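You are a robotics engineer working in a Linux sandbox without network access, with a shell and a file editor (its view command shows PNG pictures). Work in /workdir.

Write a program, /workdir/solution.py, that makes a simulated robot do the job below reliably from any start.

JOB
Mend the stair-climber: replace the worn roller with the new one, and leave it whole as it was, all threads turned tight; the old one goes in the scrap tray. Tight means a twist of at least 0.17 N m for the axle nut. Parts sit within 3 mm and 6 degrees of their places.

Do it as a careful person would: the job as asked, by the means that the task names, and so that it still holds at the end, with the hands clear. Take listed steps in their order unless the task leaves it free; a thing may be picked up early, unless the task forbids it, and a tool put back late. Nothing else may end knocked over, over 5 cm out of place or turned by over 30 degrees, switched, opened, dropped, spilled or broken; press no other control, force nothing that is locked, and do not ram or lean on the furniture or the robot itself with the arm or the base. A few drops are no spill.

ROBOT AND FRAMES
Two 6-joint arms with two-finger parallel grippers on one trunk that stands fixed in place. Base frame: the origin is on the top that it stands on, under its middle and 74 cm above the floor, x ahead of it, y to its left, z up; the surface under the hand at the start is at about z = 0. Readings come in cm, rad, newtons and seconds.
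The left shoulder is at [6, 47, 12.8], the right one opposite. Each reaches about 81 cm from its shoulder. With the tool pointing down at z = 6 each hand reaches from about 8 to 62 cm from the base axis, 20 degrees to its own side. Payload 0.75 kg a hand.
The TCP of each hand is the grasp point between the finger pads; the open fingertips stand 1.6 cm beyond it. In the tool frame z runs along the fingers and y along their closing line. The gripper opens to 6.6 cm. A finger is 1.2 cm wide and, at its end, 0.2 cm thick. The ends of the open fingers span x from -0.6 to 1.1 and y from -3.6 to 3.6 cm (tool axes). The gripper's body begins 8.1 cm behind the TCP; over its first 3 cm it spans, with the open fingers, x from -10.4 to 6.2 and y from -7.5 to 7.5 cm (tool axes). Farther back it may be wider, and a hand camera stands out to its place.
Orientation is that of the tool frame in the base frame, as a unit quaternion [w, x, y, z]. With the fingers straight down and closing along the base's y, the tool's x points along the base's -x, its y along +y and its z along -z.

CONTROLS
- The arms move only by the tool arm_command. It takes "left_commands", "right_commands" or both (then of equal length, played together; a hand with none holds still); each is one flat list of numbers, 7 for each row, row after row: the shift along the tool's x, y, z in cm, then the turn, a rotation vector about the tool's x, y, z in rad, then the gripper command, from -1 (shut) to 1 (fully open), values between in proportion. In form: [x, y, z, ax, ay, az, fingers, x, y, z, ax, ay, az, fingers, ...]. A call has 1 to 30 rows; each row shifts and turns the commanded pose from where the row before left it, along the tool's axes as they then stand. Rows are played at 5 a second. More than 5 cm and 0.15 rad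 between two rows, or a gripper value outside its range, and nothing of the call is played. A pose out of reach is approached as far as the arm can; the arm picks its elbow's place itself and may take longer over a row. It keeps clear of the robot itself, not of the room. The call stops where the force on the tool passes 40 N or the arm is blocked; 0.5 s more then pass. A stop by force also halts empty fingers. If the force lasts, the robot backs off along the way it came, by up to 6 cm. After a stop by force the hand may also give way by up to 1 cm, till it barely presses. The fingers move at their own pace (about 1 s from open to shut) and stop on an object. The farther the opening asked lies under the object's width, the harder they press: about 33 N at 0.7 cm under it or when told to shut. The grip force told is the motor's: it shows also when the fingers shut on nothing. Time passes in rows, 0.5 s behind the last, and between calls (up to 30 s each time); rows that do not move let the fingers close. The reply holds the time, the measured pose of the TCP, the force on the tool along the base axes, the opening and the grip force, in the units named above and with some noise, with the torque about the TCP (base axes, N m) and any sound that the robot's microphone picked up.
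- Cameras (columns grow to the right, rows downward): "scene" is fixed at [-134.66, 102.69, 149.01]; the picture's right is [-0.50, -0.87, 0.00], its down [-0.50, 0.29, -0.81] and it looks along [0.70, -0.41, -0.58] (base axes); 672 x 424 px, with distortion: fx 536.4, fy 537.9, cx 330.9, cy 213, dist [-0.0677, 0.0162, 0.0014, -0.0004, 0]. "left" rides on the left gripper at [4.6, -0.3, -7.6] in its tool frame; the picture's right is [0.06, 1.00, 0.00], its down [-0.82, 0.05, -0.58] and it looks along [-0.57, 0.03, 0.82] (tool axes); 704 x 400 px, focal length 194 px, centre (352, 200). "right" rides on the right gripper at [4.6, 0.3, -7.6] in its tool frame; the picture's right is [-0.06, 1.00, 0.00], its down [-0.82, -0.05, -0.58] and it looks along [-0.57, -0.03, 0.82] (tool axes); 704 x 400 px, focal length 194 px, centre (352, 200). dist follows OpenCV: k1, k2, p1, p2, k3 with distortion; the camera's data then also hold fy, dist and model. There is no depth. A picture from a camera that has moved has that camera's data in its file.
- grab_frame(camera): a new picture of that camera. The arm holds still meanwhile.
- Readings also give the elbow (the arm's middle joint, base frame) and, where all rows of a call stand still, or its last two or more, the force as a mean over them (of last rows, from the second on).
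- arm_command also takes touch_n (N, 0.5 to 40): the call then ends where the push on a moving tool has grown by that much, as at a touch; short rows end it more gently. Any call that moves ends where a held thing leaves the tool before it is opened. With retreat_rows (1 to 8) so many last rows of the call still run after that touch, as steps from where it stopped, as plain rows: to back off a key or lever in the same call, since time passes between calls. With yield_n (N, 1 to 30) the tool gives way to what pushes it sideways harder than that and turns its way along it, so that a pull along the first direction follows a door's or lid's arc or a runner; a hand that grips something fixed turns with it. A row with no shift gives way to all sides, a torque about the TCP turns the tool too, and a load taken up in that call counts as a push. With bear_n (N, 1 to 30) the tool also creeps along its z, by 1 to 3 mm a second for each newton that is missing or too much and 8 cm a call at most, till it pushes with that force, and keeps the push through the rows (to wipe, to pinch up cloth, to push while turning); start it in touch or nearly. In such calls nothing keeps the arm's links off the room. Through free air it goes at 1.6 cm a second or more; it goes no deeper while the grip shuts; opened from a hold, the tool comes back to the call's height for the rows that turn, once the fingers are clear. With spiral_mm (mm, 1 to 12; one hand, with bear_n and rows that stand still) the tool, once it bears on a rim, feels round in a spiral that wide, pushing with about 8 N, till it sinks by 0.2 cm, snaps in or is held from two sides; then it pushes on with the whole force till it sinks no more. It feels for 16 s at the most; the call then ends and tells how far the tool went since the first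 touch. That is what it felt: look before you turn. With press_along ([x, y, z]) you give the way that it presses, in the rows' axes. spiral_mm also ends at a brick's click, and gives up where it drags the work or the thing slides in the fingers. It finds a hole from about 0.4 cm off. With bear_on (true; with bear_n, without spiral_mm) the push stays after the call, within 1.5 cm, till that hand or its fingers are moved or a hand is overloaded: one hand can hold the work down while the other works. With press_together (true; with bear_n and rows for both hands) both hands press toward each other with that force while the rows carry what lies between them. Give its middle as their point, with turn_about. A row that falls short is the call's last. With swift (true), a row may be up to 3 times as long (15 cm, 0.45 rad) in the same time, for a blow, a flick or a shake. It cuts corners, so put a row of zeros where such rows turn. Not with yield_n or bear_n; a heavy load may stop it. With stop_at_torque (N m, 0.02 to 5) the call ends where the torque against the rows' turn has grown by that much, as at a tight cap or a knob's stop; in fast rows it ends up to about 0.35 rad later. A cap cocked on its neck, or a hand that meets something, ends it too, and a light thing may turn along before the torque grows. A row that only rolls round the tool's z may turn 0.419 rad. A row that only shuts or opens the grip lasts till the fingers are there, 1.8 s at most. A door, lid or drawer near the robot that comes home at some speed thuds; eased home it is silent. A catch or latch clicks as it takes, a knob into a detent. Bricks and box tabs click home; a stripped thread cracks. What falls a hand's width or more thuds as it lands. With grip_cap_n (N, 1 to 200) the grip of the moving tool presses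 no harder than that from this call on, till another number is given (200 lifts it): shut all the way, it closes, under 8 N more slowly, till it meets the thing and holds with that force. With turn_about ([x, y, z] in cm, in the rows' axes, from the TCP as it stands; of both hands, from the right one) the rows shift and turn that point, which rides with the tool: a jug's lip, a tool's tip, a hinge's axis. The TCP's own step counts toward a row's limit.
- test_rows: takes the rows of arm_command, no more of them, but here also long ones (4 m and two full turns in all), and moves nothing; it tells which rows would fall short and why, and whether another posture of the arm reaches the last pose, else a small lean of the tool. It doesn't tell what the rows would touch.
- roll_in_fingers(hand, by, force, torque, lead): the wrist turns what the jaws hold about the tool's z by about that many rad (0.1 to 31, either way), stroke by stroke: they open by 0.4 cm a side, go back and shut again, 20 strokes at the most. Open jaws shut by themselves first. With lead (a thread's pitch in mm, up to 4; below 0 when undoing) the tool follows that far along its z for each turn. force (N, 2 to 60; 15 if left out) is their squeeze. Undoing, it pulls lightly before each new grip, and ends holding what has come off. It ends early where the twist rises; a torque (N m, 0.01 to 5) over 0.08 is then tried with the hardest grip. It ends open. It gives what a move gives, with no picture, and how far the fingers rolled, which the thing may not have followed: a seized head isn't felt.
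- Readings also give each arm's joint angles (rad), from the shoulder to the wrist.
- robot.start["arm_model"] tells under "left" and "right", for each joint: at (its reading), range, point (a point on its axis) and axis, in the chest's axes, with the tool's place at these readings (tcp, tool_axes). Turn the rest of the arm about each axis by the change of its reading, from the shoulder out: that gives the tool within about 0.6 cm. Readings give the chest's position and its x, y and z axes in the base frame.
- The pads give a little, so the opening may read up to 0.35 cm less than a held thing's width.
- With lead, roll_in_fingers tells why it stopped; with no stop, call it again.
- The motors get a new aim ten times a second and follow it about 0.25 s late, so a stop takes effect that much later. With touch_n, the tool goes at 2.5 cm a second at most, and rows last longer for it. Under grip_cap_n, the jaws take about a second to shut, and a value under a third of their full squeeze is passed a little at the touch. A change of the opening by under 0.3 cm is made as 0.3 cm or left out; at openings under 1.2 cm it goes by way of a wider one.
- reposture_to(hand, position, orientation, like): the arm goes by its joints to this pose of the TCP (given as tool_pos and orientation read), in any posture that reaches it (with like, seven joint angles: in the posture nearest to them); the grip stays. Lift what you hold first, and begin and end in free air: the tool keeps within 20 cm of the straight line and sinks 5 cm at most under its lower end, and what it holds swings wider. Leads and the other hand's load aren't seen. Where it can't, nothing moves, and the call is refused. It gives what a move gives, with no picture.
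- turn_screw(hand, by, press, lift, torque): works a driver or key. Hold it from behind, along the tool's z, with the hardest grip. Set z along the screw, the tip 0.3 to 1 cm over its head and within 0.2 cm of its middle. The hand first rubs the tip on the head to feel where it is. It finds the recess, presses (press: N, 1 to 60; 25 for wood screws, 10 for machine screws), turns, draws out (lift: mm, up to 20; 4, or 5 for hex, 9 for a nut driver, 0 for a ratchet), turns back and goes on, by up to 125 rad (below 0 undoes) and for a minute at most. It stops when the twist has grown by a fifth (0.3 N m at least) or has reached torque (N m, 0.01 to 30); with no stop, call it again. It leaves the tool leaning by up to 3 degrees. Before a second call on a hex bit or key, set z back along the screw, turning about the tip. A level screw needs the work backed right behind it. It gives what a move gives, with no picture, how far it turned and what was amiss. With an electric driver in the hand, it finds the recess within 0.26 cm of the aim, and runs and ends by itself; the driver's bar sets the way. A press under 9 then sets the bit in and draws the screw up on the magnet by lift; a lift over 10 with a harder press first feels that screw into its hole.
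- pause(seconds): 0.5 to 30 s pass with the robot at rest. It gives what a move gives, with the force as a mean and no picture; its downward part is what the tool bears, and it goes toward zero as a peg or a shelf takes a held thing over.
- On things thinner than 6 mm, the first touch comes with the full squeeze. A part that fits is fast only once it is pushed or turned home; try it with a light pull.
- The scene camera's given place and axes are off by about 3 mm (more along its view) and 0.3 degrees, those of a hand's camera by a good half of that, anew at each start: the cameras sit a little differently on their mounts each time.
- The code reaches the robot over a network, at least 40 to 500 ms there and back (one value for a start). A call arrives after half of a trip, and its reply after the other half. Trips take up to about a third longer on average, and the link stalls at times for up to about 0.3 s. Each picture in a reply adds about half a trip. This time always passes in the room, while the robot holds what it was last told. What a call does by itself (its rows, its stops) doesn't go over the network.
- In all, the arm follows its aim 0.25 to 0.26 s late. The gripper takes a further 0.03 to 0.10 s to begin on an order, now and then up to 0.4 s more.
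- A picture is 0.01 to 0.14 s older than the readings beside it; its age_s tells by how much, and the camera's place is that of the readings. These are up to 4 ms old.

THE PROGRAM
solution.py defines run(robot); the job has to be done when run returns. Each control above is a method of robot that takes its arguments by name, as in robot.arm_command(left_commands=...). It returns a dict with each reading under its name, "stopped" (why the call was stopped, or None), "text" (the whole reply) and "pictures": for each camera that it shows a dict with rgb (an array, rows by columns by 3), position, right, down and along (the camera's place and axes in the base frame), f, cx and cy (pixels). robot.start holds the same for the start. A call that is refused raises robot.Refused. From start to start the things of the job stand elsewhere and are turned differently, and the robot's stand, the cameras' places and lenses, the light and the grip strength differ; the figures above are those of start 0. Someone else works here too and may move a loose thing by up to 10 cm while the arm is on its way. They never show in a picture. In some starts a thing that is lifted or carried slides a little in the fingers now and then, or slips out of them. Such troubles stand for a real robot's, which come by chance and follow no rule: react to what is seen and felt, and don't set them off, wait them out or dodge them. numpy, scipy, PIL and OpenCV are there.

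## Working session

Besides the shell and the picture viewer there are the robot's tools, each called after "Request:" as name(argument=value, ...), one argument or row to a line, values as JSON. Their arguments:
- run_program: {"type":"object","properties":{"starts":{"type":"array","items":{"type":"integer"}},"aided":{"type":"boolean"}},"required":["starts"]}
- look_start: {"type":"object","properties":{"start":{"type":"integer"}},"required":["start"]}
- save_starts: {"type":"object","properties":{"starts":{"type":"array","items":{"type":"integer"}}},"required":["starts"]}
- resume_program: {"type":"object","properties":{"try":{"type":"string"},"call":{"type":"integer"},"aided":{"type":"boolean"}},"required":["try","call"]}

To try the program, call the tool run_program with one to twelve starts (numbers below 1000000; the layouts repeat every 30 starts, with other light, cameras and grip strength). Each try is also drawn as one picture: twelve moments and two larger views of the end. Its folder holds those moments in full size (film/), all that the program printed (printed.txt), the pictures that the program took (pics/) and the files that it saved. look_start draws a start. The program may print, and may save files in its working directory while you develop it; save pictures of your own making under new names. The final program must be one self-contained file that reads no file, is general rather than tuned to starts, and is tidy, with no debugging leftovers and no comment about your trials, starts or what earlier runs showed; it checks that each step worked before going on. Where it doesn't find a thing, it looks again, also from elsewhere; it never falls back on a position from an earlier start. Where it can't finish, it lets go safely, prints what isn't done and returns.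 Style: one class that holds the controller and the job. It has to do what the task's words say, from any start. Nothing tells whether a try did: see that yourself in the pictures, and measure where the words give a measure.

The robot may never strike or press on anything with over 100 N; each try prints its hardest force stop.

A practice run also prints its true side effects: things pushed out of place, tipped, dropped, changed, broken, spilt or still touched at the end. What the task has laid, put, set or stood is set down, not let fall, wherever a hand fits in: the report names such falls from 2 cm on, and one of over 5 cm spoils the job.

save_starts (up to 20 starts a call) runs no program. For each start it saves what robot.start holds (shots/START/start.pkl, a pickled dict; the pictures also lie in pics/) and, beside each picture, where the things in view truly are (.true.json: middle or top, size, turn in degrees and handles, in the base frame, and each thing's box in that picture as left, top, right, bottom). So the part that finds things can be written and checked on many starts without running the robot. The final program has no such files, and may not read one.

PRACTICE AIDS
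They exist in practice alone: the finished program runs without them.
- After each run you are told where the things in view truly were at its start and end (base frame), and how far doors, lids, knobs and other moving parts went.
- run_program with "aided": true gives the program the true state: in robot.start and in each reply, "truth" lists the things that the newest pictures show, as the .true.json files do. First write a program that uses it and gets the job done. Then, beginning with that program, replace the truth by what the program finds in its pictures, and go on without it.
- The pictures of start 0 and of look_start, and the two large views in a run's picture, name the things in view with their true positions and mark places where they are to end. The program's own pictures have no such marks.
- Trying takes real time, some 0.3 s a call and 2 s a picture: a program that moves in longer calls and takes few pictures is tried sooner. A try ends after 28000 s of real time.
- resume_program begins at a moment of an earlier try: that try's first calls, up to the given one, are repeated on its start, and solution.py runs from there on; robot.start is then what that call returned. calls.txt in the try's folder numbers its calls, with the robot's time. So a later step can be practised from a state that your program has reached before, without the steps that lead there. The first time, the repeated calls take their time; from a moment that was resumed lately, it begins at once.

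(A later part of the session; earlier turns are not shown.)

Request:
run_program(
  starts=[65,66,67,68,69,70,71,72,73,74,75,76],
  aided=true,
)

```text
start 65: the program ran to its end; ended at 1387 s after 866 calls; force stops 0; side effects: none; picture: runs/030_start65/film.png
truly, at the start (base frame, cm): inner star plate middle [27.8, -10.0, 5.4], turned -90.0 degrees; trolley roller middle [31.7, -10.0, 4.7], turned -90.0 degrees; trolley roller middle [23.9, -5.5, 4.7], turned -90.0 degrees; roller middle [21.8, -22.1, 1.0], turned -175.0 degrees; outer star plate middle [27.8, -10.0, 7.5], turned -90.0 degrees; hub collar middle [26.5, -10.0, 8.7], turned -90.0 degrees; axle nut middle [31.7, -10.0, 8.0], turned -90.0 degrees; axle nut middle [23.9, -5.5, 8.0], turned -90.0 degrees; axle nut middle [23.9, -14.5, 8.0], turned -90.0 degrees; hub cap middle [26.5, -10.0, 10.2], turned -90.0 degrees; worn roller middle [23.9, -14.5, 4.7], turned -90.0 degrees; scrap top [16.5, 16.9, 0.4], turned -115.0 degrees; climber leaflet middle [47.8, -8.4, 13.3], turned -87.0 degrees; scrap tray middle [16.5, 16.9, 1.5], turned -115.0 degrees
truly, at the end (base frame, cm): inner star plate middle [27.9, -10.0, 5.4], turned -90.0 degrees; trolley roller middle [31.8, -9.9, 4.7], turned -90.0 degrees; trolley roller middle [24.0, -5.4, 4.7], turned -90.0 degrees; roller middle [23.9, -14.5, 4.7], turned -159.0 degrees; outer star plate middle [27.9, -9.9, 7.5], turned -90.0 degrees; hub collar middle [26.4, -10.0, 8.7], turned -90.0 degrees; axle nut middle [31.8, -10.0, 8.0], turned 57.0 degrees; axle nut middle [24.0, -5.4, 8.0], turned 94.0 degrees; axle nut middle [23.9, -14.4, 8.0], turned 87.0 degrees; hub cap middle [26.5, -10.0, 10.2], turned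 -91.0 degrees; worn roller middle [14.7, 12.4, 1.4], turned -69.0 degrees; scrap top [16.5, 16.9, 0.4], turned -114.0 degrees; climber leaflet middle [47.8, -8.4, 13.3], turned -87.0 degrees; scrap tray middle [16.5, 16.9, 1.5], turned -114.0 degrees
The stair-climber is mended.

start 66: the program ran to its end; ended at 1173 s after 833 calls; force stops 0; side effects: none; picture: runs/030_start66/film.png
truly, at the start (base frame, cm): inner star plate middle [17.8, -10.0, 5.4], turned -90.0 degrees; trolley roller middle [21.7, -10.0, 4.7], turned -90.0 degrees; trolley roller middle [13.9, -5.5, 4.7], turned -90.0 degrees; roller middle [5.7, -26.7, 1.0], turned -85.0 degrees; outer star plate middle [17.8, -10.0, 7.5], turned -90.0 degrees; hub collar middle [16.5, -10.0, 8.7], turned -90.0 degrees; axle nut middle [21.7, -10.0, 8.0], turned -90.0 degrees; axle nut middle [13.9, -5.5, 8.0], turned -90.0 degrees; axle nut middle [13.9, -14.5, 8.0], turned -90.0 degrees; hub cap middle [16.5, -10.0, 10.2], turned -90.0 degrees; worn roller middle [13.9, -14.5, 4.7], turned -90.0 degrees; scrap top [19.3, 21.3, 0.4], turned -108.0 degrees; climber leaflet middle [43.5, 1.5, 13.3], turned -95.0 degrees; scrap tray middle [19.3, 21.3, 1.5], turned -108.0 degrees
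truly, at the end (base frame, cm): inner star plate middle [17.8, -10.0, 5.4], turned -90.0 degrees; trolley roller middle [21.7, -10.0, 4.7], turned -92.0 degrees; trolley roller middle [13.9, -5.5, 4.7], turned -90.0 degrees; roller middle [13.9, -14.5, 4.7], turned -115.0 degrees; outer star plate middle [17.8, -10.0, 7.5], turned -90.0 degrees; hub collar middle [16.4, -10.0, 8.7], turned -93.0 degrees; axle nut middle [21.7, -10.0, 8.0], turned -165.0 degrees; axle nut middle [13.9, -5.4, 8.0], turned 96.0 degrees; axle nut middle [13.8, -14.5, 8.0], turned 74.0 degrees; hub cap middle [16.5, -10.0, 10.2], turned -90.0 degrees; worn roller middle [18.7, 17.8, 1.4], turned -73.0 degrees; scrap top [19.3, 21.3, 0.4], turned -108.0 degrees; scrap tray middle [19.3, 21.3, 1.5], turned -108.0 degrees; climber leaflet middle [43.5, 1.5, 13.3], turned -95.0 degrees
The stair-climber is mended.

start 67: the program ran to its end; ended at 1218 s after 830 calls; force stops 0; side effects: none; picture: runs/030_start67/film.png
truly, at the start (base frame, cm): inner star plate middle [17.8, -10.0, 5.4], turned -90.0 degrees; trolley roller middle [21.7, -10.0, 4.7], turned -90.0 degrees; trolley roller middle [13.9, -5.5, 4.7], turned -90.0 degrees; roller middle [3.1, -23.5, 1.0], turned -178.0 degrees; outer star plate middle [17.8, -10.0, 7.5], turned -90.0 degrees; hub collar middle [16.5, -10.0, 8.7], turned -90.0 degrees; axle nut middle [21.7, -10.0, 8.0], turned -90.0 degrees; axle nut middle [13.9, -5.5, 8.0], turned -90.0 degrees; axle nut middle [13.9, -14.5, 8.0], turned -90.0 degrees; hub cap middle [16.5, -10.0, 10.2], turned -90.0 degrees; worn roller middle [13.9, -14.5, 4.7], turned -90.0 degrees; scrap top [20.4, 16.3, 0.4], turned -76.0 degrees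; scrap tray middle [20.4, 16.3, 1.5], turned -76.0 degrees
truly, at the end (base frame, cm): inner star plate middle [17.8, -10.0, 5.4], turned -90.0 degrees; trolley roller middle [21.7, -10.0, 4.7], turned -90.0 degrees; trolley roller middle [13.9, -5.5, 4.7], turned -92.0 degrees; roller middle [13.9, -14.5, 4.7], turned 142.0 degrees; outer star plate middle [17.8, -10.0, 7.5], turned -90.0 degrees; hub collar middle [16.4, -10.0, 8.7], turned -77.0 degrees; axle nut middle [21.7, -10.0, 8.0], turned -49.0 degrees; axle nut middle [13.9, -5.5, 8.0], turned 159.0 degrees; axle nut middle [13.8, -14.5, 8.0], turned 151.0 degrees; hub cap middle [16.5, -10.0, 10.2], turned -90.0 degrees; worn roller middle [20.0, 16.2, 1.4], turned -74.0 degrees; scrap top [20.4, 16.3, 0.4], turned -76.0 degrees; scrap tray middle [20.4, 16.3, 1.5], turned -76.0 degrees; climber leaflet middle [48.2, 0.2, 13.3], turned -84.0 degrees
put on the plate: the plate is not where it was seen
The stair-climber is mended.

start 68: the program ran to its end; ended at 1445 s after 887 calls; force stops 0; side effects: none; picture: runs/030_start68/film.png
truly, at the start (base frame, cm): inner star plate middle [17.8, -10.0, 5.4], turned -90.0 degrees; trolley roller middle [21.7, -10.0, 4.7], turned -90.0 degrees; brass spacer middle [21.7, -10.0, 6.2], turned -90.0 degrees; trolley roller middle [13.9, -5.5, 4.7], turned -90.0 degrees; roller middle [4.7, -20.6, 1.0], turned 58.0 degrees; outer star plate middle [17.8, -10.0, 7.5], turned -90.0 degrees; hub collar middle [16.5, -10.0, 8.7], turned -90.0 degrees; axle nut middle [21.7, -10.0, 8.0], turned -90.0 degrees; axle nut middle [13.9, -5.5, 8.0], turned -90.0 degrees; axle nut middle [13.9, -14.5, 8.0], turned -90.0 degrees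; hub cap middle [16.5, -10.0, 10.2], turned -90.0 degrees; worn roller middle [13.9, -14.5, 4.7], turned -90.0 degrees; scrap top [6.9, 16.1, 0.4], turned -99.0 degrees; climber leaflet middle [37.8, -3.7, 13.3], turned -96.0 degrees
truly, at the end (base frame, cm): inner star plate middle [17.8, -10.0, 5.4], turned -90.0 degrees; trolley roller middle [21.7, -10.0, 4.7], turned -90.0 degrees; trolley roller middle [14.0, -5.5, 4.7], turned -91.0 degrees; roller middle [14.0, -14.5, 4.7], turned 26.0 degrees; outer star plate middle [17.8, -10.0, 7.5], turned -89.0 degrees; hub collar middle [16.4, -10.0, 8.7], turned -90.0 degrees; axle nut middle [21.7, -10.0, 8.0], turned 32.0 degrees; axle nut middle [13.9, -5.5, 8.0], turned 82.0 degrees; axle nut middle [13.9, -14.5, 8.0], turned 101.0 degrees; hub cap middle [16.5, -10.0, 10.2], turned -91.0 degrees; worn roller middle [6.3, 12.0, 1.4], turned -61.0 degrees; scrap top [6.9, 16.1, 0.4], turned -99.0 degrees; climber leaflet middle [37.8, -3.7, 13.3], turned -96.0 degrees; scrap tray middle [6.9, 16.1, 1.5], turned -99.0 degrees
The stair-climber is mended.

start 69: the program ran to its end; ended at 1168 s after 828 calls; force stops 0; side effects: none; picture: runs/030_start69/film.png
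truly, at the start (base frame, cm): inner star plate middle [22.8, -5.0, 5.4], turned -90.0 degrees; trolley roller middle [26.7, -5.0, 4.7], turned -90.0 degrees; brass spacer middle [26.7, -5.0, 6.2], turned -90.0 degrees; trolley roller middle [18.9, -0.5, 4.7], turned -90.0 degrees; roller middle [33.0, -3.3, 1.0], turned 33.0 degrees; outer star plate middle [22.8, -5.0, 7.5], turned -90.0 degrees; hub collar middle [21.5, -5.0, 8.7], turned -90.0 degrees; axle nut middle [26.7, -5.0, 8.0], turned -90.0 degrees; axle nut middle [18.9, -0.5, 8.0], turned -90.0 degrees; axle nut middle [18.9, -9.5, 8.0], turned -90.0 degrees; hub cap middle [21.5, -5.0, 10.2], turned -90.0 degrees; worn roller middle [18.9, -9.5, 4.7], turned -90.0 degrees; scrap top [19.1, 26.8, 0.4], turned -67.0 degrees; climber leaflet middle [53.2, -1.3, 13.3], turned -95.0 degrees; scrap tray middle [19.1, 26.8, 1.5], turned -67.0 degrees
truly, at the end (base frame, cm): inner star plate middle [22.9, -4.9, 5.4], turned -90.0 degrees; trolley roller middle [26.8, -5.0, 4.7], turned -96.0 degrees; brass spacer middle [26.8, -4.9, 6.2], turned -94.0 degrees; trolley roller middle [19.0, -0.5, 4.7], turned -93.0 degrees; roller middle [19.0, -9.5, 4.7], turned 90.0 degrees; outer star plate middle [22.9, -5.0, 7.5], turned -90.0 degrees; hub collar middle [21.4, -5.0, 8.7], turned -92.0 degrees; axle nut middle [26.8, -4.9, 8.0], turned 88.0 degrees; axle nut middle [19.0, -0.4, 8.0], turned 68.0 degrees; axle nut middle [19.0, -9.4, 8.0], turned 91.0 degrees; hub cap middle [21.5, -5.0, 10.2], turned -89.0 degrees; worn roller middle [20.4, 25.1, 1.4], turned -77.0 degrees; scrap top [19.1, 26.8, 0.4], turned -67.0 degrees; scrap tray middle [19.1, 26.8, 1.5], turned -67.0 degrees; climber leaflet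 middle [53.2, -1.3, 13.3], turned -95.0 degrees
put on the nut0: the nut0 is not where it was seen
The stair-climber is mended.

start 70: the program ran to its end; ended at 1345 s after 933 calls; force stops 0; side effects: none; picture: runs/030_start70/film.png
truly, at the start (base frame, cm): inner star plate middle [27.8, 0.0, 5.4], turned -90.0 degrees; trolley roller middle [31.7, 0.0, 4.7], turned -90.0 degrees; trolley roller middle [23.9, 4.5, 4.7], turned -90.0 degrees; roller middle [33.2, -26.2, 1.0], turned -150.0 degrees; outer star plate middle [27.8, 0.0, 7.5], turned -90.0 degrees; hub collar middle [26.5, 0.0, 8.7], turned -90.0 degrees; axle nut middle [31.7, 0.0, 8.0], turned -90.0 degrees; axle nut middle [23.9, 4.5, 8.0], turned -90.0 degrees; axle nut middle [23.9, -4.5, 8.0], turned -90.0 degrees; hub cap middle [26.5, 0.0, 10.2], turned -90.0 degrees; worn roller middle [23.9, -4.5, 4.7], turned -90.0 degrees; scrap top [17.9, 27.8, 0.4], turned -125.0 degrees; climber leaflet middle [51.2, 3.2, 13.3], turned -89.0 degrees; scrap tray middle [17.9, 27.8, 1.5], turned -125.0 degrees
truly, at the end (base frame, cm): inner star plate middle [27.8, 0.0, 5.4], turned -90.0 degrees; trolley roller middle [31.7, 0.0, 4.7], turned -87.0 degrees; trolley roller middle [23.9, 4.5, 4.7], turned -87.0 degrees; brass spacer middle [23.9, 4.5, 6.2], turned -85.0 degrees; roller middle [23.9, -4.5, 4.7], turned -127.0 degrees; brass spacer middle [23.9, -4.5, 6.2], turned -102.0 degrees; outer star plate middle [27.8, 0.0, 7.5], turned -91.0 degrees; hub collar middle [26.5, -0.1, 8.7], turned -93.0 degrees; axle nut middle [31.7, 0.0, 8.0], turned 79.0 degrees; axle nut middle [23.9, 4.5, 8.0], turned 94.0 degrees; axle nut middle [23.9, -4.5, 8.0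], turned 87.0 degrees; hub cap middle [26.5, 0.0, 10.2], turned -90.0 degrees; worn roller middle [15.8, 25.2, 1.4], turned -56.0 degrees; scrap top [17.9, 27.8, 0.4], turned -125.0 degrees; scrap tray middle [17.9, 27.8, 1.5], turned -125.0 degrees; climber leaflet middle [51.2, 3.2, 13.3], turned -89.0 degrees
The stair-climber is mended.

start 71: the program ran to its end; ended at 1165 s after 814 calls; force stops 0; side effects: none; picture: runs/030_start71/film.png
truly, at the start (base frame, cm): inner star plate middle [27.8, -10.0, 5.4], turned -90.0 degrees; trolley roller middle [31.7, -10.0, 4.7], turned -90.0 degrees; brass spacer middle [31.7, -10.0, 6.2], turned -90.0 degrees; trolley roller middle [23.9, -5.5, 4.7], turned -90.0 degrees; roller middle [30.7, -41.8, 1.0], turned -164.0 degrees; outer star plate middle [27.8, -10.0, 7.5], turned -90.0 degrees; hub collar middle [26.5, -10.0, 8.7], turned -90.0 degrees; axle nut middle [31.7, -10.0, 8.0], turned -90.0 degrees; axle nut middle [23.9, -5.5, 8.0], turned -90.0 degrees; axle nut middle [23.9, -14.5, 8.0], turned -90.0 degrees; hub cap middle [26.5, -10.0, 10.2], turned -90.0 degrees; worn roller middle [23.9, -14.5, 4.7], turned -90.0 degrees; scrap top [21.6, 10.2, 0.4], turned -59.0 degrees; climber leaflet middle [50.1, -6.8, 13.3], turned -89.0 degrees; scrap tray middle [21.6, 10.2, 1.5], turned -59.0 degrees
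truly, at the end (base frame, cm): inner star plate middle [27.8, -10.0, 5.4], turned -90.0 degrees; trolley roller middle [31.7, -10.0, 4.7], turned -90.0 degrees; brass spacer middle [31.6, -10.0, 6.2], turned -90.0 degrees; trolley roller middle [23.9, -5.5, 4.7], turned -89.0 degrees; roller middle [23.9, -14.5, 4.7], turned -117.0 degrees; outer star plate middle [27.8, -10.0, 7.5], turned -90.0 degrees; hub collar middle [26.4, -10.0, 8.7], turned -90.0 degrees; axle nut middle [31.7, -10.0, 8.0], turned 82.0 degrees; axle nut middle [23.9, -5.5, 8.0], turned 89.0 degrees; axle nut middle [23.9, -14.5, 8.0], turned 94.0 degrees; hub cap middle [26.5, -10.0, 10.2], turned -90.0 degrees; worn roller middle [21.6, 10.1, 1.4], turned -78.0 degrees; scrap top [21.6, 10.2, 0.4], turned -59.0 degrees; climber leaflet middle [50.1, -6.8, 13.3], turned -89.0 degrees; scrap tray middle [21.6, 10.2, 1.5], turned -59.0 degrees
The stair-climber is mended.

start 72: the program ran to its end; ended at 1121 s after 796 calls; force stops 0; side effects: none; picture: runs/030_start72/film.png
truly, at the start (base frame, cm): inner star plate middle [17.8, -10.0, 5.4], turned -90.0 degrees; trolley roller middle [21.7, -10.0, 4.7], turned -90.0 degrees; brass spacer middle [21.7, -10.0, 6.2], turned -90.0 degrees; trolley roller middle [13.9, -5.5, 4.7], turned -90.0 degrees; brass spacer middle [13.9, -5.5, 6.2], turned -90.0 degrees; roller middle [23.5, -24.9, 1.0], turned -69.0 degrees; outer star plate middle [17.8, -10.0, 7.5], turned -90.0 degrees; hub collar middle [16.5, -10.0, 8.7], turned -90.0 degrees; axle nut middle [21.7, -10.0, 8.0], turned -90.0 degrees; axle nut middle [13.9, -5.5, 8.0], turned -90.0 degrees; axle nut middle [13.9, -14.5, 8.0], turned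 -90.0 degrees; hub cap middle [16.5, -10.0, 10.2], turned -90.0 degrees; worn roller middle [13.9, -14.5, 4.7], turned -90.0 degrees; climber leaflet middle [45.5, -3.4, 13.3], turned -94.0 degrees
truly, at the end (base frame, cm): inner star plate middle [17.8, -9.9, 5.4], turned -90.0 degrees; trolley roller middle [21.7, -10.0, 4.7], turned -88.0 degrees; trolley roller middle [13.9, -5.5, 4.7], turned -89.0 degrees; brass spacer middle [13.9, -5.5, 6.2], turned -89.0 degrees; roller middle [13.9, -14.5, 4.7], turned -75.0 degrees; outer star plate middle [17.8, -10.0, 7.5], turned -89.0 degrees; hub collar middle [16.5, -10.0, 8.7], turned -91.0 degrees; axle nut middle [21.7, -9.9, 8.0], turned 88.0 degrees; axle nut middle [13.9, -5.4, 8.0], turned 81.0 degrees; axle nut middle [13.9, -14.4, 8.0], turned 98.0 degrees; hub cap middle [16.5, -10.0, 10.2], turned -90.0 degrees; worn roller middle [14.5, 16.5, 1.4], turned -69.0 degrees; scrap top [14.1, 16.8, 0.4], turned -59.0 degrees; climber leaflet middle [45.5, -3.4, 13.3], turned -94.0 degrees; scrap tray middle [14.1, 16.8, 1.5], turned -59.0 degrees
The stair-climber is mended.

start 73: the program ran to its end; ended at 1085 s after 820 calls; force stops 0; side effects: none; picture: runs/030_start73/film.png
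truly, at the start (base frame, cm): inner star plate middle [27.8, -10.0, 5.4], turned -90.0 degrees; trolley roller middle [31.7, -10.0, 4.7], turned -90.0 degrees; brass spacer middle [31.7, -10.0, 6.2], turned -90.0 degrees; trolley roller middle [23.9, -5.5, 4.7], turned -90.0 degrees; brass spacer middle [23.9, -5.5, 6.2], turned -90.0 degrees; roller middle [26.4, -27.4, 1.0], turned 156.0 degrees; outer star plate middle [27.8, -10.0, 7.5], turned -90.0 degrees; hub collar middle [26.5, -10.0, 8.7], turned -90.0 degrees; axle nut middle [31.7, -10.0, 8.0], turned -90.0 degrees; axle nut middle [23.9, -5.5, 8.0], turned -90.0 degrees; axle nut middle [23.9, -14.5, 8.0], turned -90.0 degrees; hub cap middle [26.5, -10.0, 10.2], turned -90.0 degrees; worn roller middle [23.9, -14.5, 4.7], turned -90.0 degrees; scrap top [13.6, 15.5, 0.4], turned -123.0 degrees; climber leaflet middle [51.4, -20.7, 13.3], turned -87.0 degrees; scrap tray middle [13.6, 15.5, 1.5], turned -123.0 degrees
truly, at the end (base frame, cm): inner star plate middle [27.8, -10.0, 5.4], turned -90.0 degrees; trolley roller middle [31.6, -10.0, 4.7], turned -88.0 degrees; brass spacer middle [31.6, -10.0, 6.2], turned -88.0 degrees; trolley roller middle [23.8, -5.5, 4.7], turned -90.0 degrees; brass spacer middle [23.9, -5.5, 6.2], turned -78.0 degrees; roller middle [23.8, -14.5, 4.7], turned 128.0 degrees; outer star plate middle [27.8, -10.0, 7.5], turned -89.0 degrees; hub collar middle [26.5, -10.0, 8.7], turned -90.0 degrees; axle nut middle [31.7, -10.0, 8.0], turned -45.0 degrees; axle nut middle [23.8, -5.5, 8.0], turned 86.0 degrees; axle nut middle [23.9, -14.5, 8.0], turned 89.0 degrees; hub cap middle [26.5, -10.0, 10.2], turned -89.0 degrees; worn roller middle [12.2, 13.6, 1.4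], turned -67.0 degrees; scrap top [13.6, 15.5, 0.4], turned -123.0 degrees; climber leaflet middle [51.4, -20.7, 13.3], turned -87.0 degrees; scrap tray middle [13.6, 15.5, 1.5], turned -123.0 degrees
The stair-climber is mended.

start 74: the program ran to its end; ended at 1303 s after 888 calls; force stops 0; side effects: none; picture: runs/030_start74/film.png
truly, at the start (base frame, cm): inner star plate middle [17.8, -5.0, 5.4], turned -90.0 degrees; trolley roller middle [21.7, -5.0, 4.7], turned -90.0 degrees; trolley roller middle [13.9, -0.5, 4.7], turned -90.0 degrees; roller middle [12.1, -23.2, 1.0], turned -15.0 degrees; outer star plate middle [17.8, -5.0, 7.5], turned -90.0 degrees; hub collar middle [16.5, -5.0, 8.7], turned -90.0 degrees; axle nut middle [21.7, -5.0, 8.0], turned -90.0 degrees; axle nut middle [13.9, -0.5, 8.0], turned -90.0 degrees; axle nut middle [13.9, -9.5, 8.0], turned -90.0 degrees; hub cap middle [16.5, -5.0, 10.2], turned -90.0 degrees; worn roller middle [13.9, -9.5, 4.7], turned -90.0 degrees; scrap top [20.3, 23.2, 0.4], turned -94.0 degrees; climber leaflet middle [46.6, -1.7, 13.3], turned -90.0 degrees; scrap tray middle [20.3, 23.2, 1.5], turned -94.0 degrees
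truly, at the end (base frame, cm): inner star plate middle [17.8, -5.1, 5.4], turned -90.0 degrees; trolley roller middle [21.7, -5.1, 4.7], turned -89.0 degrees; trolley roller middle [13.9, -0.6, 4.7], turned -92.0 degrees; roller middle [13.9, -9.6, 4.7], turned -27.0 degrees; outer star plate middle [17.8, -5.1, 7.5], turned -91.0 degrees; hub collar middle [16.5, -5.1, 8.7], turned -89.0 degrees; axle nut middle [21.7, -5.1, 8.0], turned 105.0 degrees; axle nut middle [13.9, -0.6, 8.0], turned 61.0 degrees; axle nut middle [13.9, -9.6, 8.0], turned -104.0 degrees; hub cap middle [16.5, -5.0, 10.2], turned 75.0 degrees; worn roller middle [19.9, 19.7, 1.4], turned -73.0 degrees; scrap top [20.3, 23.2, 0.4], turned -94.0 degrees; scrap tray middle [20.3, 23.2, 1.5], turned -94.0 degrees; climber leaflet middle [46.6, -1.7, 13.3], turned -90.0 degrees
put on the nut1: the nut did not catch
The stair-climber is mended.

start 75: the program ran to its end; ended at 1115 s after 809 calls; force stops 0; side effects: none; picture: runs/030_start75/film.png
truly, at the start (base frame, cm): inner star plate middle [17.8, -10.0, 5.4], turned -90.0 degrees; trolley roller middle [21.7, -10.0, 4.7], turned -90.0 degrees; brass spacer middle [21.7, -10.0, 6.2], turned -90.0 degrees; trolley roller middle [13.9, -5.5, 4.7], turned -90.0 degrees; roller middle [0.8, -20.1, 1.0], turned -129.0 degrees; outer star plate middle [17.8, -10.0, 7.5], turned -90.0 degrees; hub collar middle [16.5, -10.0, 8.7], turned -90.0 degrees; axle nut middle [21.7, -10.0, 8.0], turned -90.0 degrees; axle nut middle [13.9, -5.5, 8.0], turned -90.0 degrees; axle nut middle [13.9, -14.5, 8.0], turned -90.0 degrees; hub cap middle [16.5, -10.0, 10.2], turned -90.0 degrees; worn roller middle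 [13.9, -14.5, 4.7], turned -90.0 degrees; scrap top [11.2, 16.6, 0.4], turned -120.0 degrees; climber leaflet middle [38.3, -17.4, 13.3], turned -97.0 degrees
truly, at the end (base frame, cm): inner star plate middle [17.8, -10.0, 5.4], turned -90.0 degrees; trolley roller middle [21.7, -10.0, 4.7], turned -90.0 degrees; trolley roller middle [13.9, -5.5, 4.7], turned -91.0 degrees; roller middle [13.8, -14.5, 4.7], turned -154.0 degrees; outer star plate middle [17.8, -10.0, 7.5], turned -90.0 degrees; hub collar middle [16.5, -10.0, 8.7], turned 55.0 degrees; axle nut middle [21.7, -10.0, 8.0], turned 121.0 degrees; axle nut middle [13.8, -5.5, 8.0], turned -126.0 degrees; axle nut middle [13.9, -14.5, 8.0], turned 160.0 degrees; hub cap middle [16.5, -10.0, 10.2], turned -91.0 degrees; worn roller middle [9.7, 13.5, 1.4], turned -66.0 degrees; scrap top [11.2, 16.6, 0.4], turned -120.0 degrees; climber leaflet middle [38.3, -17.4, 13.3], turned -97.0 degrees; scrap tray middle [11.2, 16.6, 1.5], turned -120.0 degrees
put on the collar: the collar is not where it was seen
The stair-climber is mended.

start 76: the program ran to its end; ended at 1359 s after 844 calls; force stops 0; side effects: none; picture: runs/030_start76/film.png
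truly, at the start (base frame, cm): inner star plate middle [17.8, -10.0, 5.4], turned -90.0 degrees; trolley roller middle [21.7, -10.0, 4.7], turned -90.0 degrees; trolley roller middle [13.9, -5.5, 4.7], turned -90.0 degrees; brass spacer middle [13.9, -5.5, 6.2], turned -90.0 degrees; roller middle [23.5, -31.5, 1.0], turned -82.0 degrees; brass spacer middle [13.9, -14.5, 6.2], turned -90.0 degrees; outer star plate middle [17.8, -10.0, 7.5], turned -90.0 degrees; hub collar middle [16.5, -10.0, 8.7], turned -90.0 degrees; axle nut middle [21.7, -10.0, 8.0], turned -90.0 degrees; axle nut middle [13.9, -5.5, 8.0], turned -90.0 degrees; axle nut middle [13.9, -14.5, 8.0], turned -90.0 degrees; hub cap middle [16.5, -10.0, 10.2], turned -90.0 degrees; worn roller middle [13.9, -14.5, 4.7], turned -90.0 degrees; scrap top [15.0, 20.8, 0.4], turned -78.0 degrees; climber leaflet middle [42.0, 2.1, 13.3], turned -89.0 degrees; scrap tray middle [15.0, 20.8, 1.5], turned -78.0 degrees
truly, at the end (base frame, cm): inner star plate middle [17.8, -9.9, 5.4], turned -90.0 degrees; trolley roller middle [21.7, -10.0, 4.7], turned -89.0 degrees; trolley roller middle [13.9, -5.4, 4.7], turned -90.0 degrees; brass spacer middle [13.9, -5.5, 6.2], turned -90.0 degrees; roller middle [13.9, -14.4, 4.7], turned -34.0 degrees; brass spacer middle [13.9, -14.4, 6.2], turned -85.0 degrees; outer star plate middle [17.8, -10.0, 7.5], turned -90.0 degrees; hub collar middle [16.5, -10.0, 8.7], turned -90.0 degrees; axle nut middle [21.7, -9.9, 8.0], turned 148.0 degrees; axle nut middle [13.9, -5.4, 8.0], turned 42.0 degrees; axle nut middle [13.9, -14.4, 8.0], turned 93.0 degrees; hub cap middle [16.5, -10.0, 10.2], turned -151.0 degrees; worn roller middle [15.9, 17.5, 1.4],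 turned -70.0 degrees; scrap top [15.0, 20.8, 0.4], turned -78.0 degrees; scrap tray middle [15.0, 20.8, 1.5], turned -78.0 degrees; climber leaflet middle [42.0, 2.1, 13.3], turned -89.0 degrees
put on the cap: the cap is not in its place
The stair-climber is mended.
```

```bash
cd /workdir; grep -n -A14 "STATE put_oncollar" runs/030_start76/log.txt | cut -c1-260; echo; tail -n 22 runs/030_start76/log.txt | cut -c1-260
```

```text
186:[801] STATE put_oncollar real 2126 clock 1301.6
187-[812] straddle (cap,[ 19.4  -23.12  -0.  ],1.06,_) -> [ 19.63 -22.99   0.09] tip [  2.91 -13.09   0.34] ax [ 0.1 -0.1] j6 0.05 lag [-1  3 -1  9  7 -2] F [1.1, -0.4, 4.0] Tz -0.02 w 4.2
188-[813] grip (cap,[ 19.63 -22.99   0.09]) -> None tip [  2.91 -13.08   0.31] ax [ 0.1 -0.1] j6 0.05 lag [-1  2 -2  9  8 -2] F [1.5, -0.9, 3.3] Tz 0.03 w 2.67
189-[816]   held cap [ 1.4 -0.1 18.7] [ 0.1 -0.2]
190-[819]   held cap [ 1.5 -0.1 18.7] [ 0.1 -0. ]
191-[823]   held cap [ 1.5 -0.  18.6] [ 0.1 -0.2]
192-[827]   held cap [ 1.6  0.  18.5] [ 0.  -0.2]
193-[827] line_up (1.29) -> None tip [ 0.02  0.16 10.64] ax [-0.  1.] j6 0.05 lag [-7  2 -8  2  7  1] F [-0.3, -2.4, 1.9] Tz 0.0 w 2.67 PART [-0.3  0.1 10.9] [ 0.2 -1.1]
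194-[829] sink (1.29,0.30) -> True tip [0.11 0.18 9.69] ax [-0.  -0.2] j6 0.05 lag [-8  6 -8  8 11 -1] F [-2.2, -7.2, 3.4] Tz 0.0 w 2.67 PART [0.6 0.2 1.4] [0.2 0.1]
195-[834]   ! arm_command {} ['heard: snap']
196-[835] press (25) -> None tip [0.07 0.2  9.56] ax [-0.2 -0.2] j6 0.05 lag [-6 -9 -9  9 10 -3] F [-0.5, -1.6, 0.7] Tz -0.05 w 2.67 PART [0.2 0.5 0.2] [0.4 0.1]
197-[840] is_seated (V,cap) -> False 
198-[840]   X put_on (cap,False) RuntimeError('the cap is not in its place')
199-[840] recover () -> None 
200-[843] on_pin (cap) -> 0.41 

[788] line_up (1.29) -> None tip [ 0.07  0.12 10.59] ax [-0.5 -4.6] j6 0.07 lag [-7 -4 -5  7  3  1] F [0.6, 2.0, 2.3] Tz 0.02 w 2.79 PART [ 0.4  0.3 21. ] [0.9 0.9]
[794] sink (1.29,0) -> True tip [-0.02  0.12  8.61] ax [ 0.2 -4. ] j6 0.06 lag [-6 16 -2 11 12 -1] F [0.8, -1.1, 8.4] Tz 0.02 w 2.79 PART [-0.4  0.3  1.1] [0.2 0.2]
[796] touch_down (0.40) -> True tip [-0.02  0.13  8.57] ax [ 0.2 -4. ] j6 0.06 lag [-6 16 -2 11 12 -1] F [0.9, 0.0, 8.1] Tz -0.02 w 2.79 PART [-0.4  0.4  0.8] [0.2 0.3]
[801] is_seated (V,collar) -> True 
[801] put_on (collar,False) -> None 
[801] STATE put_oncollar real 2126 clock 1301.6
[812] straddle (cap,[ 19.4  -23.12  -0.  ],1.06,_) -> [ 19.63 -22.99   0.09] tip [  2.91 -13.09   0.34] ax [ 0.1 -0.1] j6 0.05 lag [-1  3 -1  9  7 -2] F [1.1, -0.4, 4.0] Tz -0.02 w 4.2
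[813] grip (cap,[ 19.63 -22.99   0.09]) -> None tip [  2.91 -13.08   0.31] ax [ 0.1 -0.1] j6 0.05 lag [-1  2 -2  9  8 -2] F [1.5, -0.9, 3.3] Tz 0.03 w 2.67
[816]   held cap [ 1.4 -0.1 18.7] [ 0.1 -0.2]
[819]   held cap [ 1.5 -0.1 18.7] [ 0.1 -0. ]
[823]   held cap [ 1.5 -0.  18.6] [ 0.1 -0.2]
[827]   held cap [ 1.6  0.  18.5] [ 0.  -0.2]
[827] line_up (1.29) -> None tip [ 0.02  0.16 10.64] ax [-0.  1.] j6 0.05 lag [-7  2 -8  2  7  1] F [-0.3, -2.4, 1.9] Tz 0.0 w 2.67 PART [-0.3  0.1 10.9] [ 0.2 -1.1]
[829] sink (1.29,0.30) -> True tip [0.11 0.18 9.69] ax [-0.  -0.2] j6 0.05 lag [-8  6 -8  8 11 -1] F [-2.2, -7.2, 3.4] Tz 0.0 w 2.67 PART [0.6 0.2 1.4] [0.2 0.1]
[834]   ! arm_command {} ['heard: snap']
[835] press (25) -> None tip [0.07 0.2  9.56] ax [-0.2 -0.2] j6 0.05 lag [-6 -9 -9  9 10 -3] F [-0.5, -1.6, 0.7] Tz -0.05 w 2.67 PART [0.2 0.5 0.2] [0.4 0.1]
[840] is_seated (V,cap) -> False 
[840]   X put_on (cap,False) RuntimeError('the cap is not in its place')
[840] recover () -> None 
[843] on_pin (cap) -> 0.41 
[843] put_on (cap,True) -> None 
[843] STATE put_oncap real 2182 clock 1355.0
```

```bash
cd /workdir; sed -n '/STATE put_onnut0/,/STATE put_onnut1/p' runs/030_start74/log.txt | cut -c1-260
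```

```text
[582] STATE put_onnut0 real 1348 clock 881.1
[594] straddle (nut1,[ 21.78 -32.71  -0.01],0.73,_) -> [ 21.83 -32.7    0.02] tip [  5.36 -27.95   0.54] ax [0.1 0.1] j6 0.02 lag [-9 16  4  3  2 -7] F [2.1, 1.7, 4.9] Tz 0.14 w 3.92
[595] grip (nut1,[ 21.83 -32.7    0.02]) -> None tip [  5.33 -27.98   0.51] ax [0. 0.] j6 0.02 lag [-9 16  3  3  2 -8] F [2.9, 0.5, 5.1] Tz -0.05 w 2.31
[598]   held nut1 [ 0.2 -0.1 21.3] [-0.   0.1]
[598] stroke_range ([13.75 -0.34  9.93]) -> (-2.85,2.85) 
[602]   held nut1 [ 0.5  0.  21.1] [-0.1  0.2]
[605]   held nut1 [ 0.5  0.  21.1] [-0.2  0. ]
[612]   held nut1 [-0.1  0.1 21. ] [-0.5  0.1]
[620]   held nut1 [-0.1 -0.  21.1] [-0.8  0.1]
[627] line_up (4.26) -> None tip [-2.45  4.65  8.29] ax [ 0.8 -1.7] j6 -2.82 lag [-15   3  -1 -14   8  -8] F [-4.4, 1.9, 1.2] Tz -0.06 w 2.33 PART [-0.7 -0.1  5.8] [-1.1  1. ]
[629] touch_down (0.80) -> True tip [-2.45  4.71  8.25] ax [ 1. -2.] j6 -2.82 lag [-18  22   7  -9   1  -7] F [-5.2, -3.4, 8.3] Tz -0.04 w 2.33 PART [-0.7  0.4  5.3] [-1.3  1.2]
[632]   held nut1 [ 0.9 -0.3 18.9] [-2.3  2.2]
[633]   X screw_on (nut1) RuntimeError('the nut did not catch')
[633]   X put_on (nut1,False) RuntimeError('the nut did not catch')
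[634] recover () -> None 
[634] stroke_range ([13.91 -0.17  9.69]) -> (-2.85,2.85) 
[637]   held nut1 [ 0.5 -0.2 19.3] [-2.1  2.1]
[640]   held nut1 [ 0.6 -0.3 19.6] [-2.3  1.8]
[648]   held nut1 [ 0.6 -0.2 19.6] [-2.5  1.6]
[656]   held nut1 [ 0.5 -0.2 19.8] [-2.6  1.7]
[663] line_up (4.25) -> None tip [-2.84  4.5   8.17] ax [ 3.2 -5.1] j6 -2.84 lag [-31  -3  11 -25  30  -9] F [-6.0, 15.1, -2.9] Tz 0.03 w 2.33 PART [-1.   0.6  5.8] [-2.7  2.1]
[665] touch_down (0.80) -> True tip [-2.86  4.48  8.12] ax [ 3.4 -5.2] j6 -2.84 lag [-34  24  11 -21  30  -6] F [-8.5, 18.0, 7.9] Tz -0.04 w 2.33 PART [-1.2  0.5  5.4] [-2.9  2.3]
[668]   held nut1 [ 0.8 -0.3 19. ] [-2.6  1.7]
[714] screw_on (nut1) -> None tip [-2.76  4.45  7.86] ax [ 3.1 -5.6] j6 -2.46 lag [ -8  -2  -2   7   3 -10] F [0.2, 5.4, 1.5] Tz -0.04 w 3.55
[717] is_seated (V,nut1) -> True 
[717] put_on (nut1,True) -> None 
[717] STATE put_onnut1 real 1877 clock 1069.0
```

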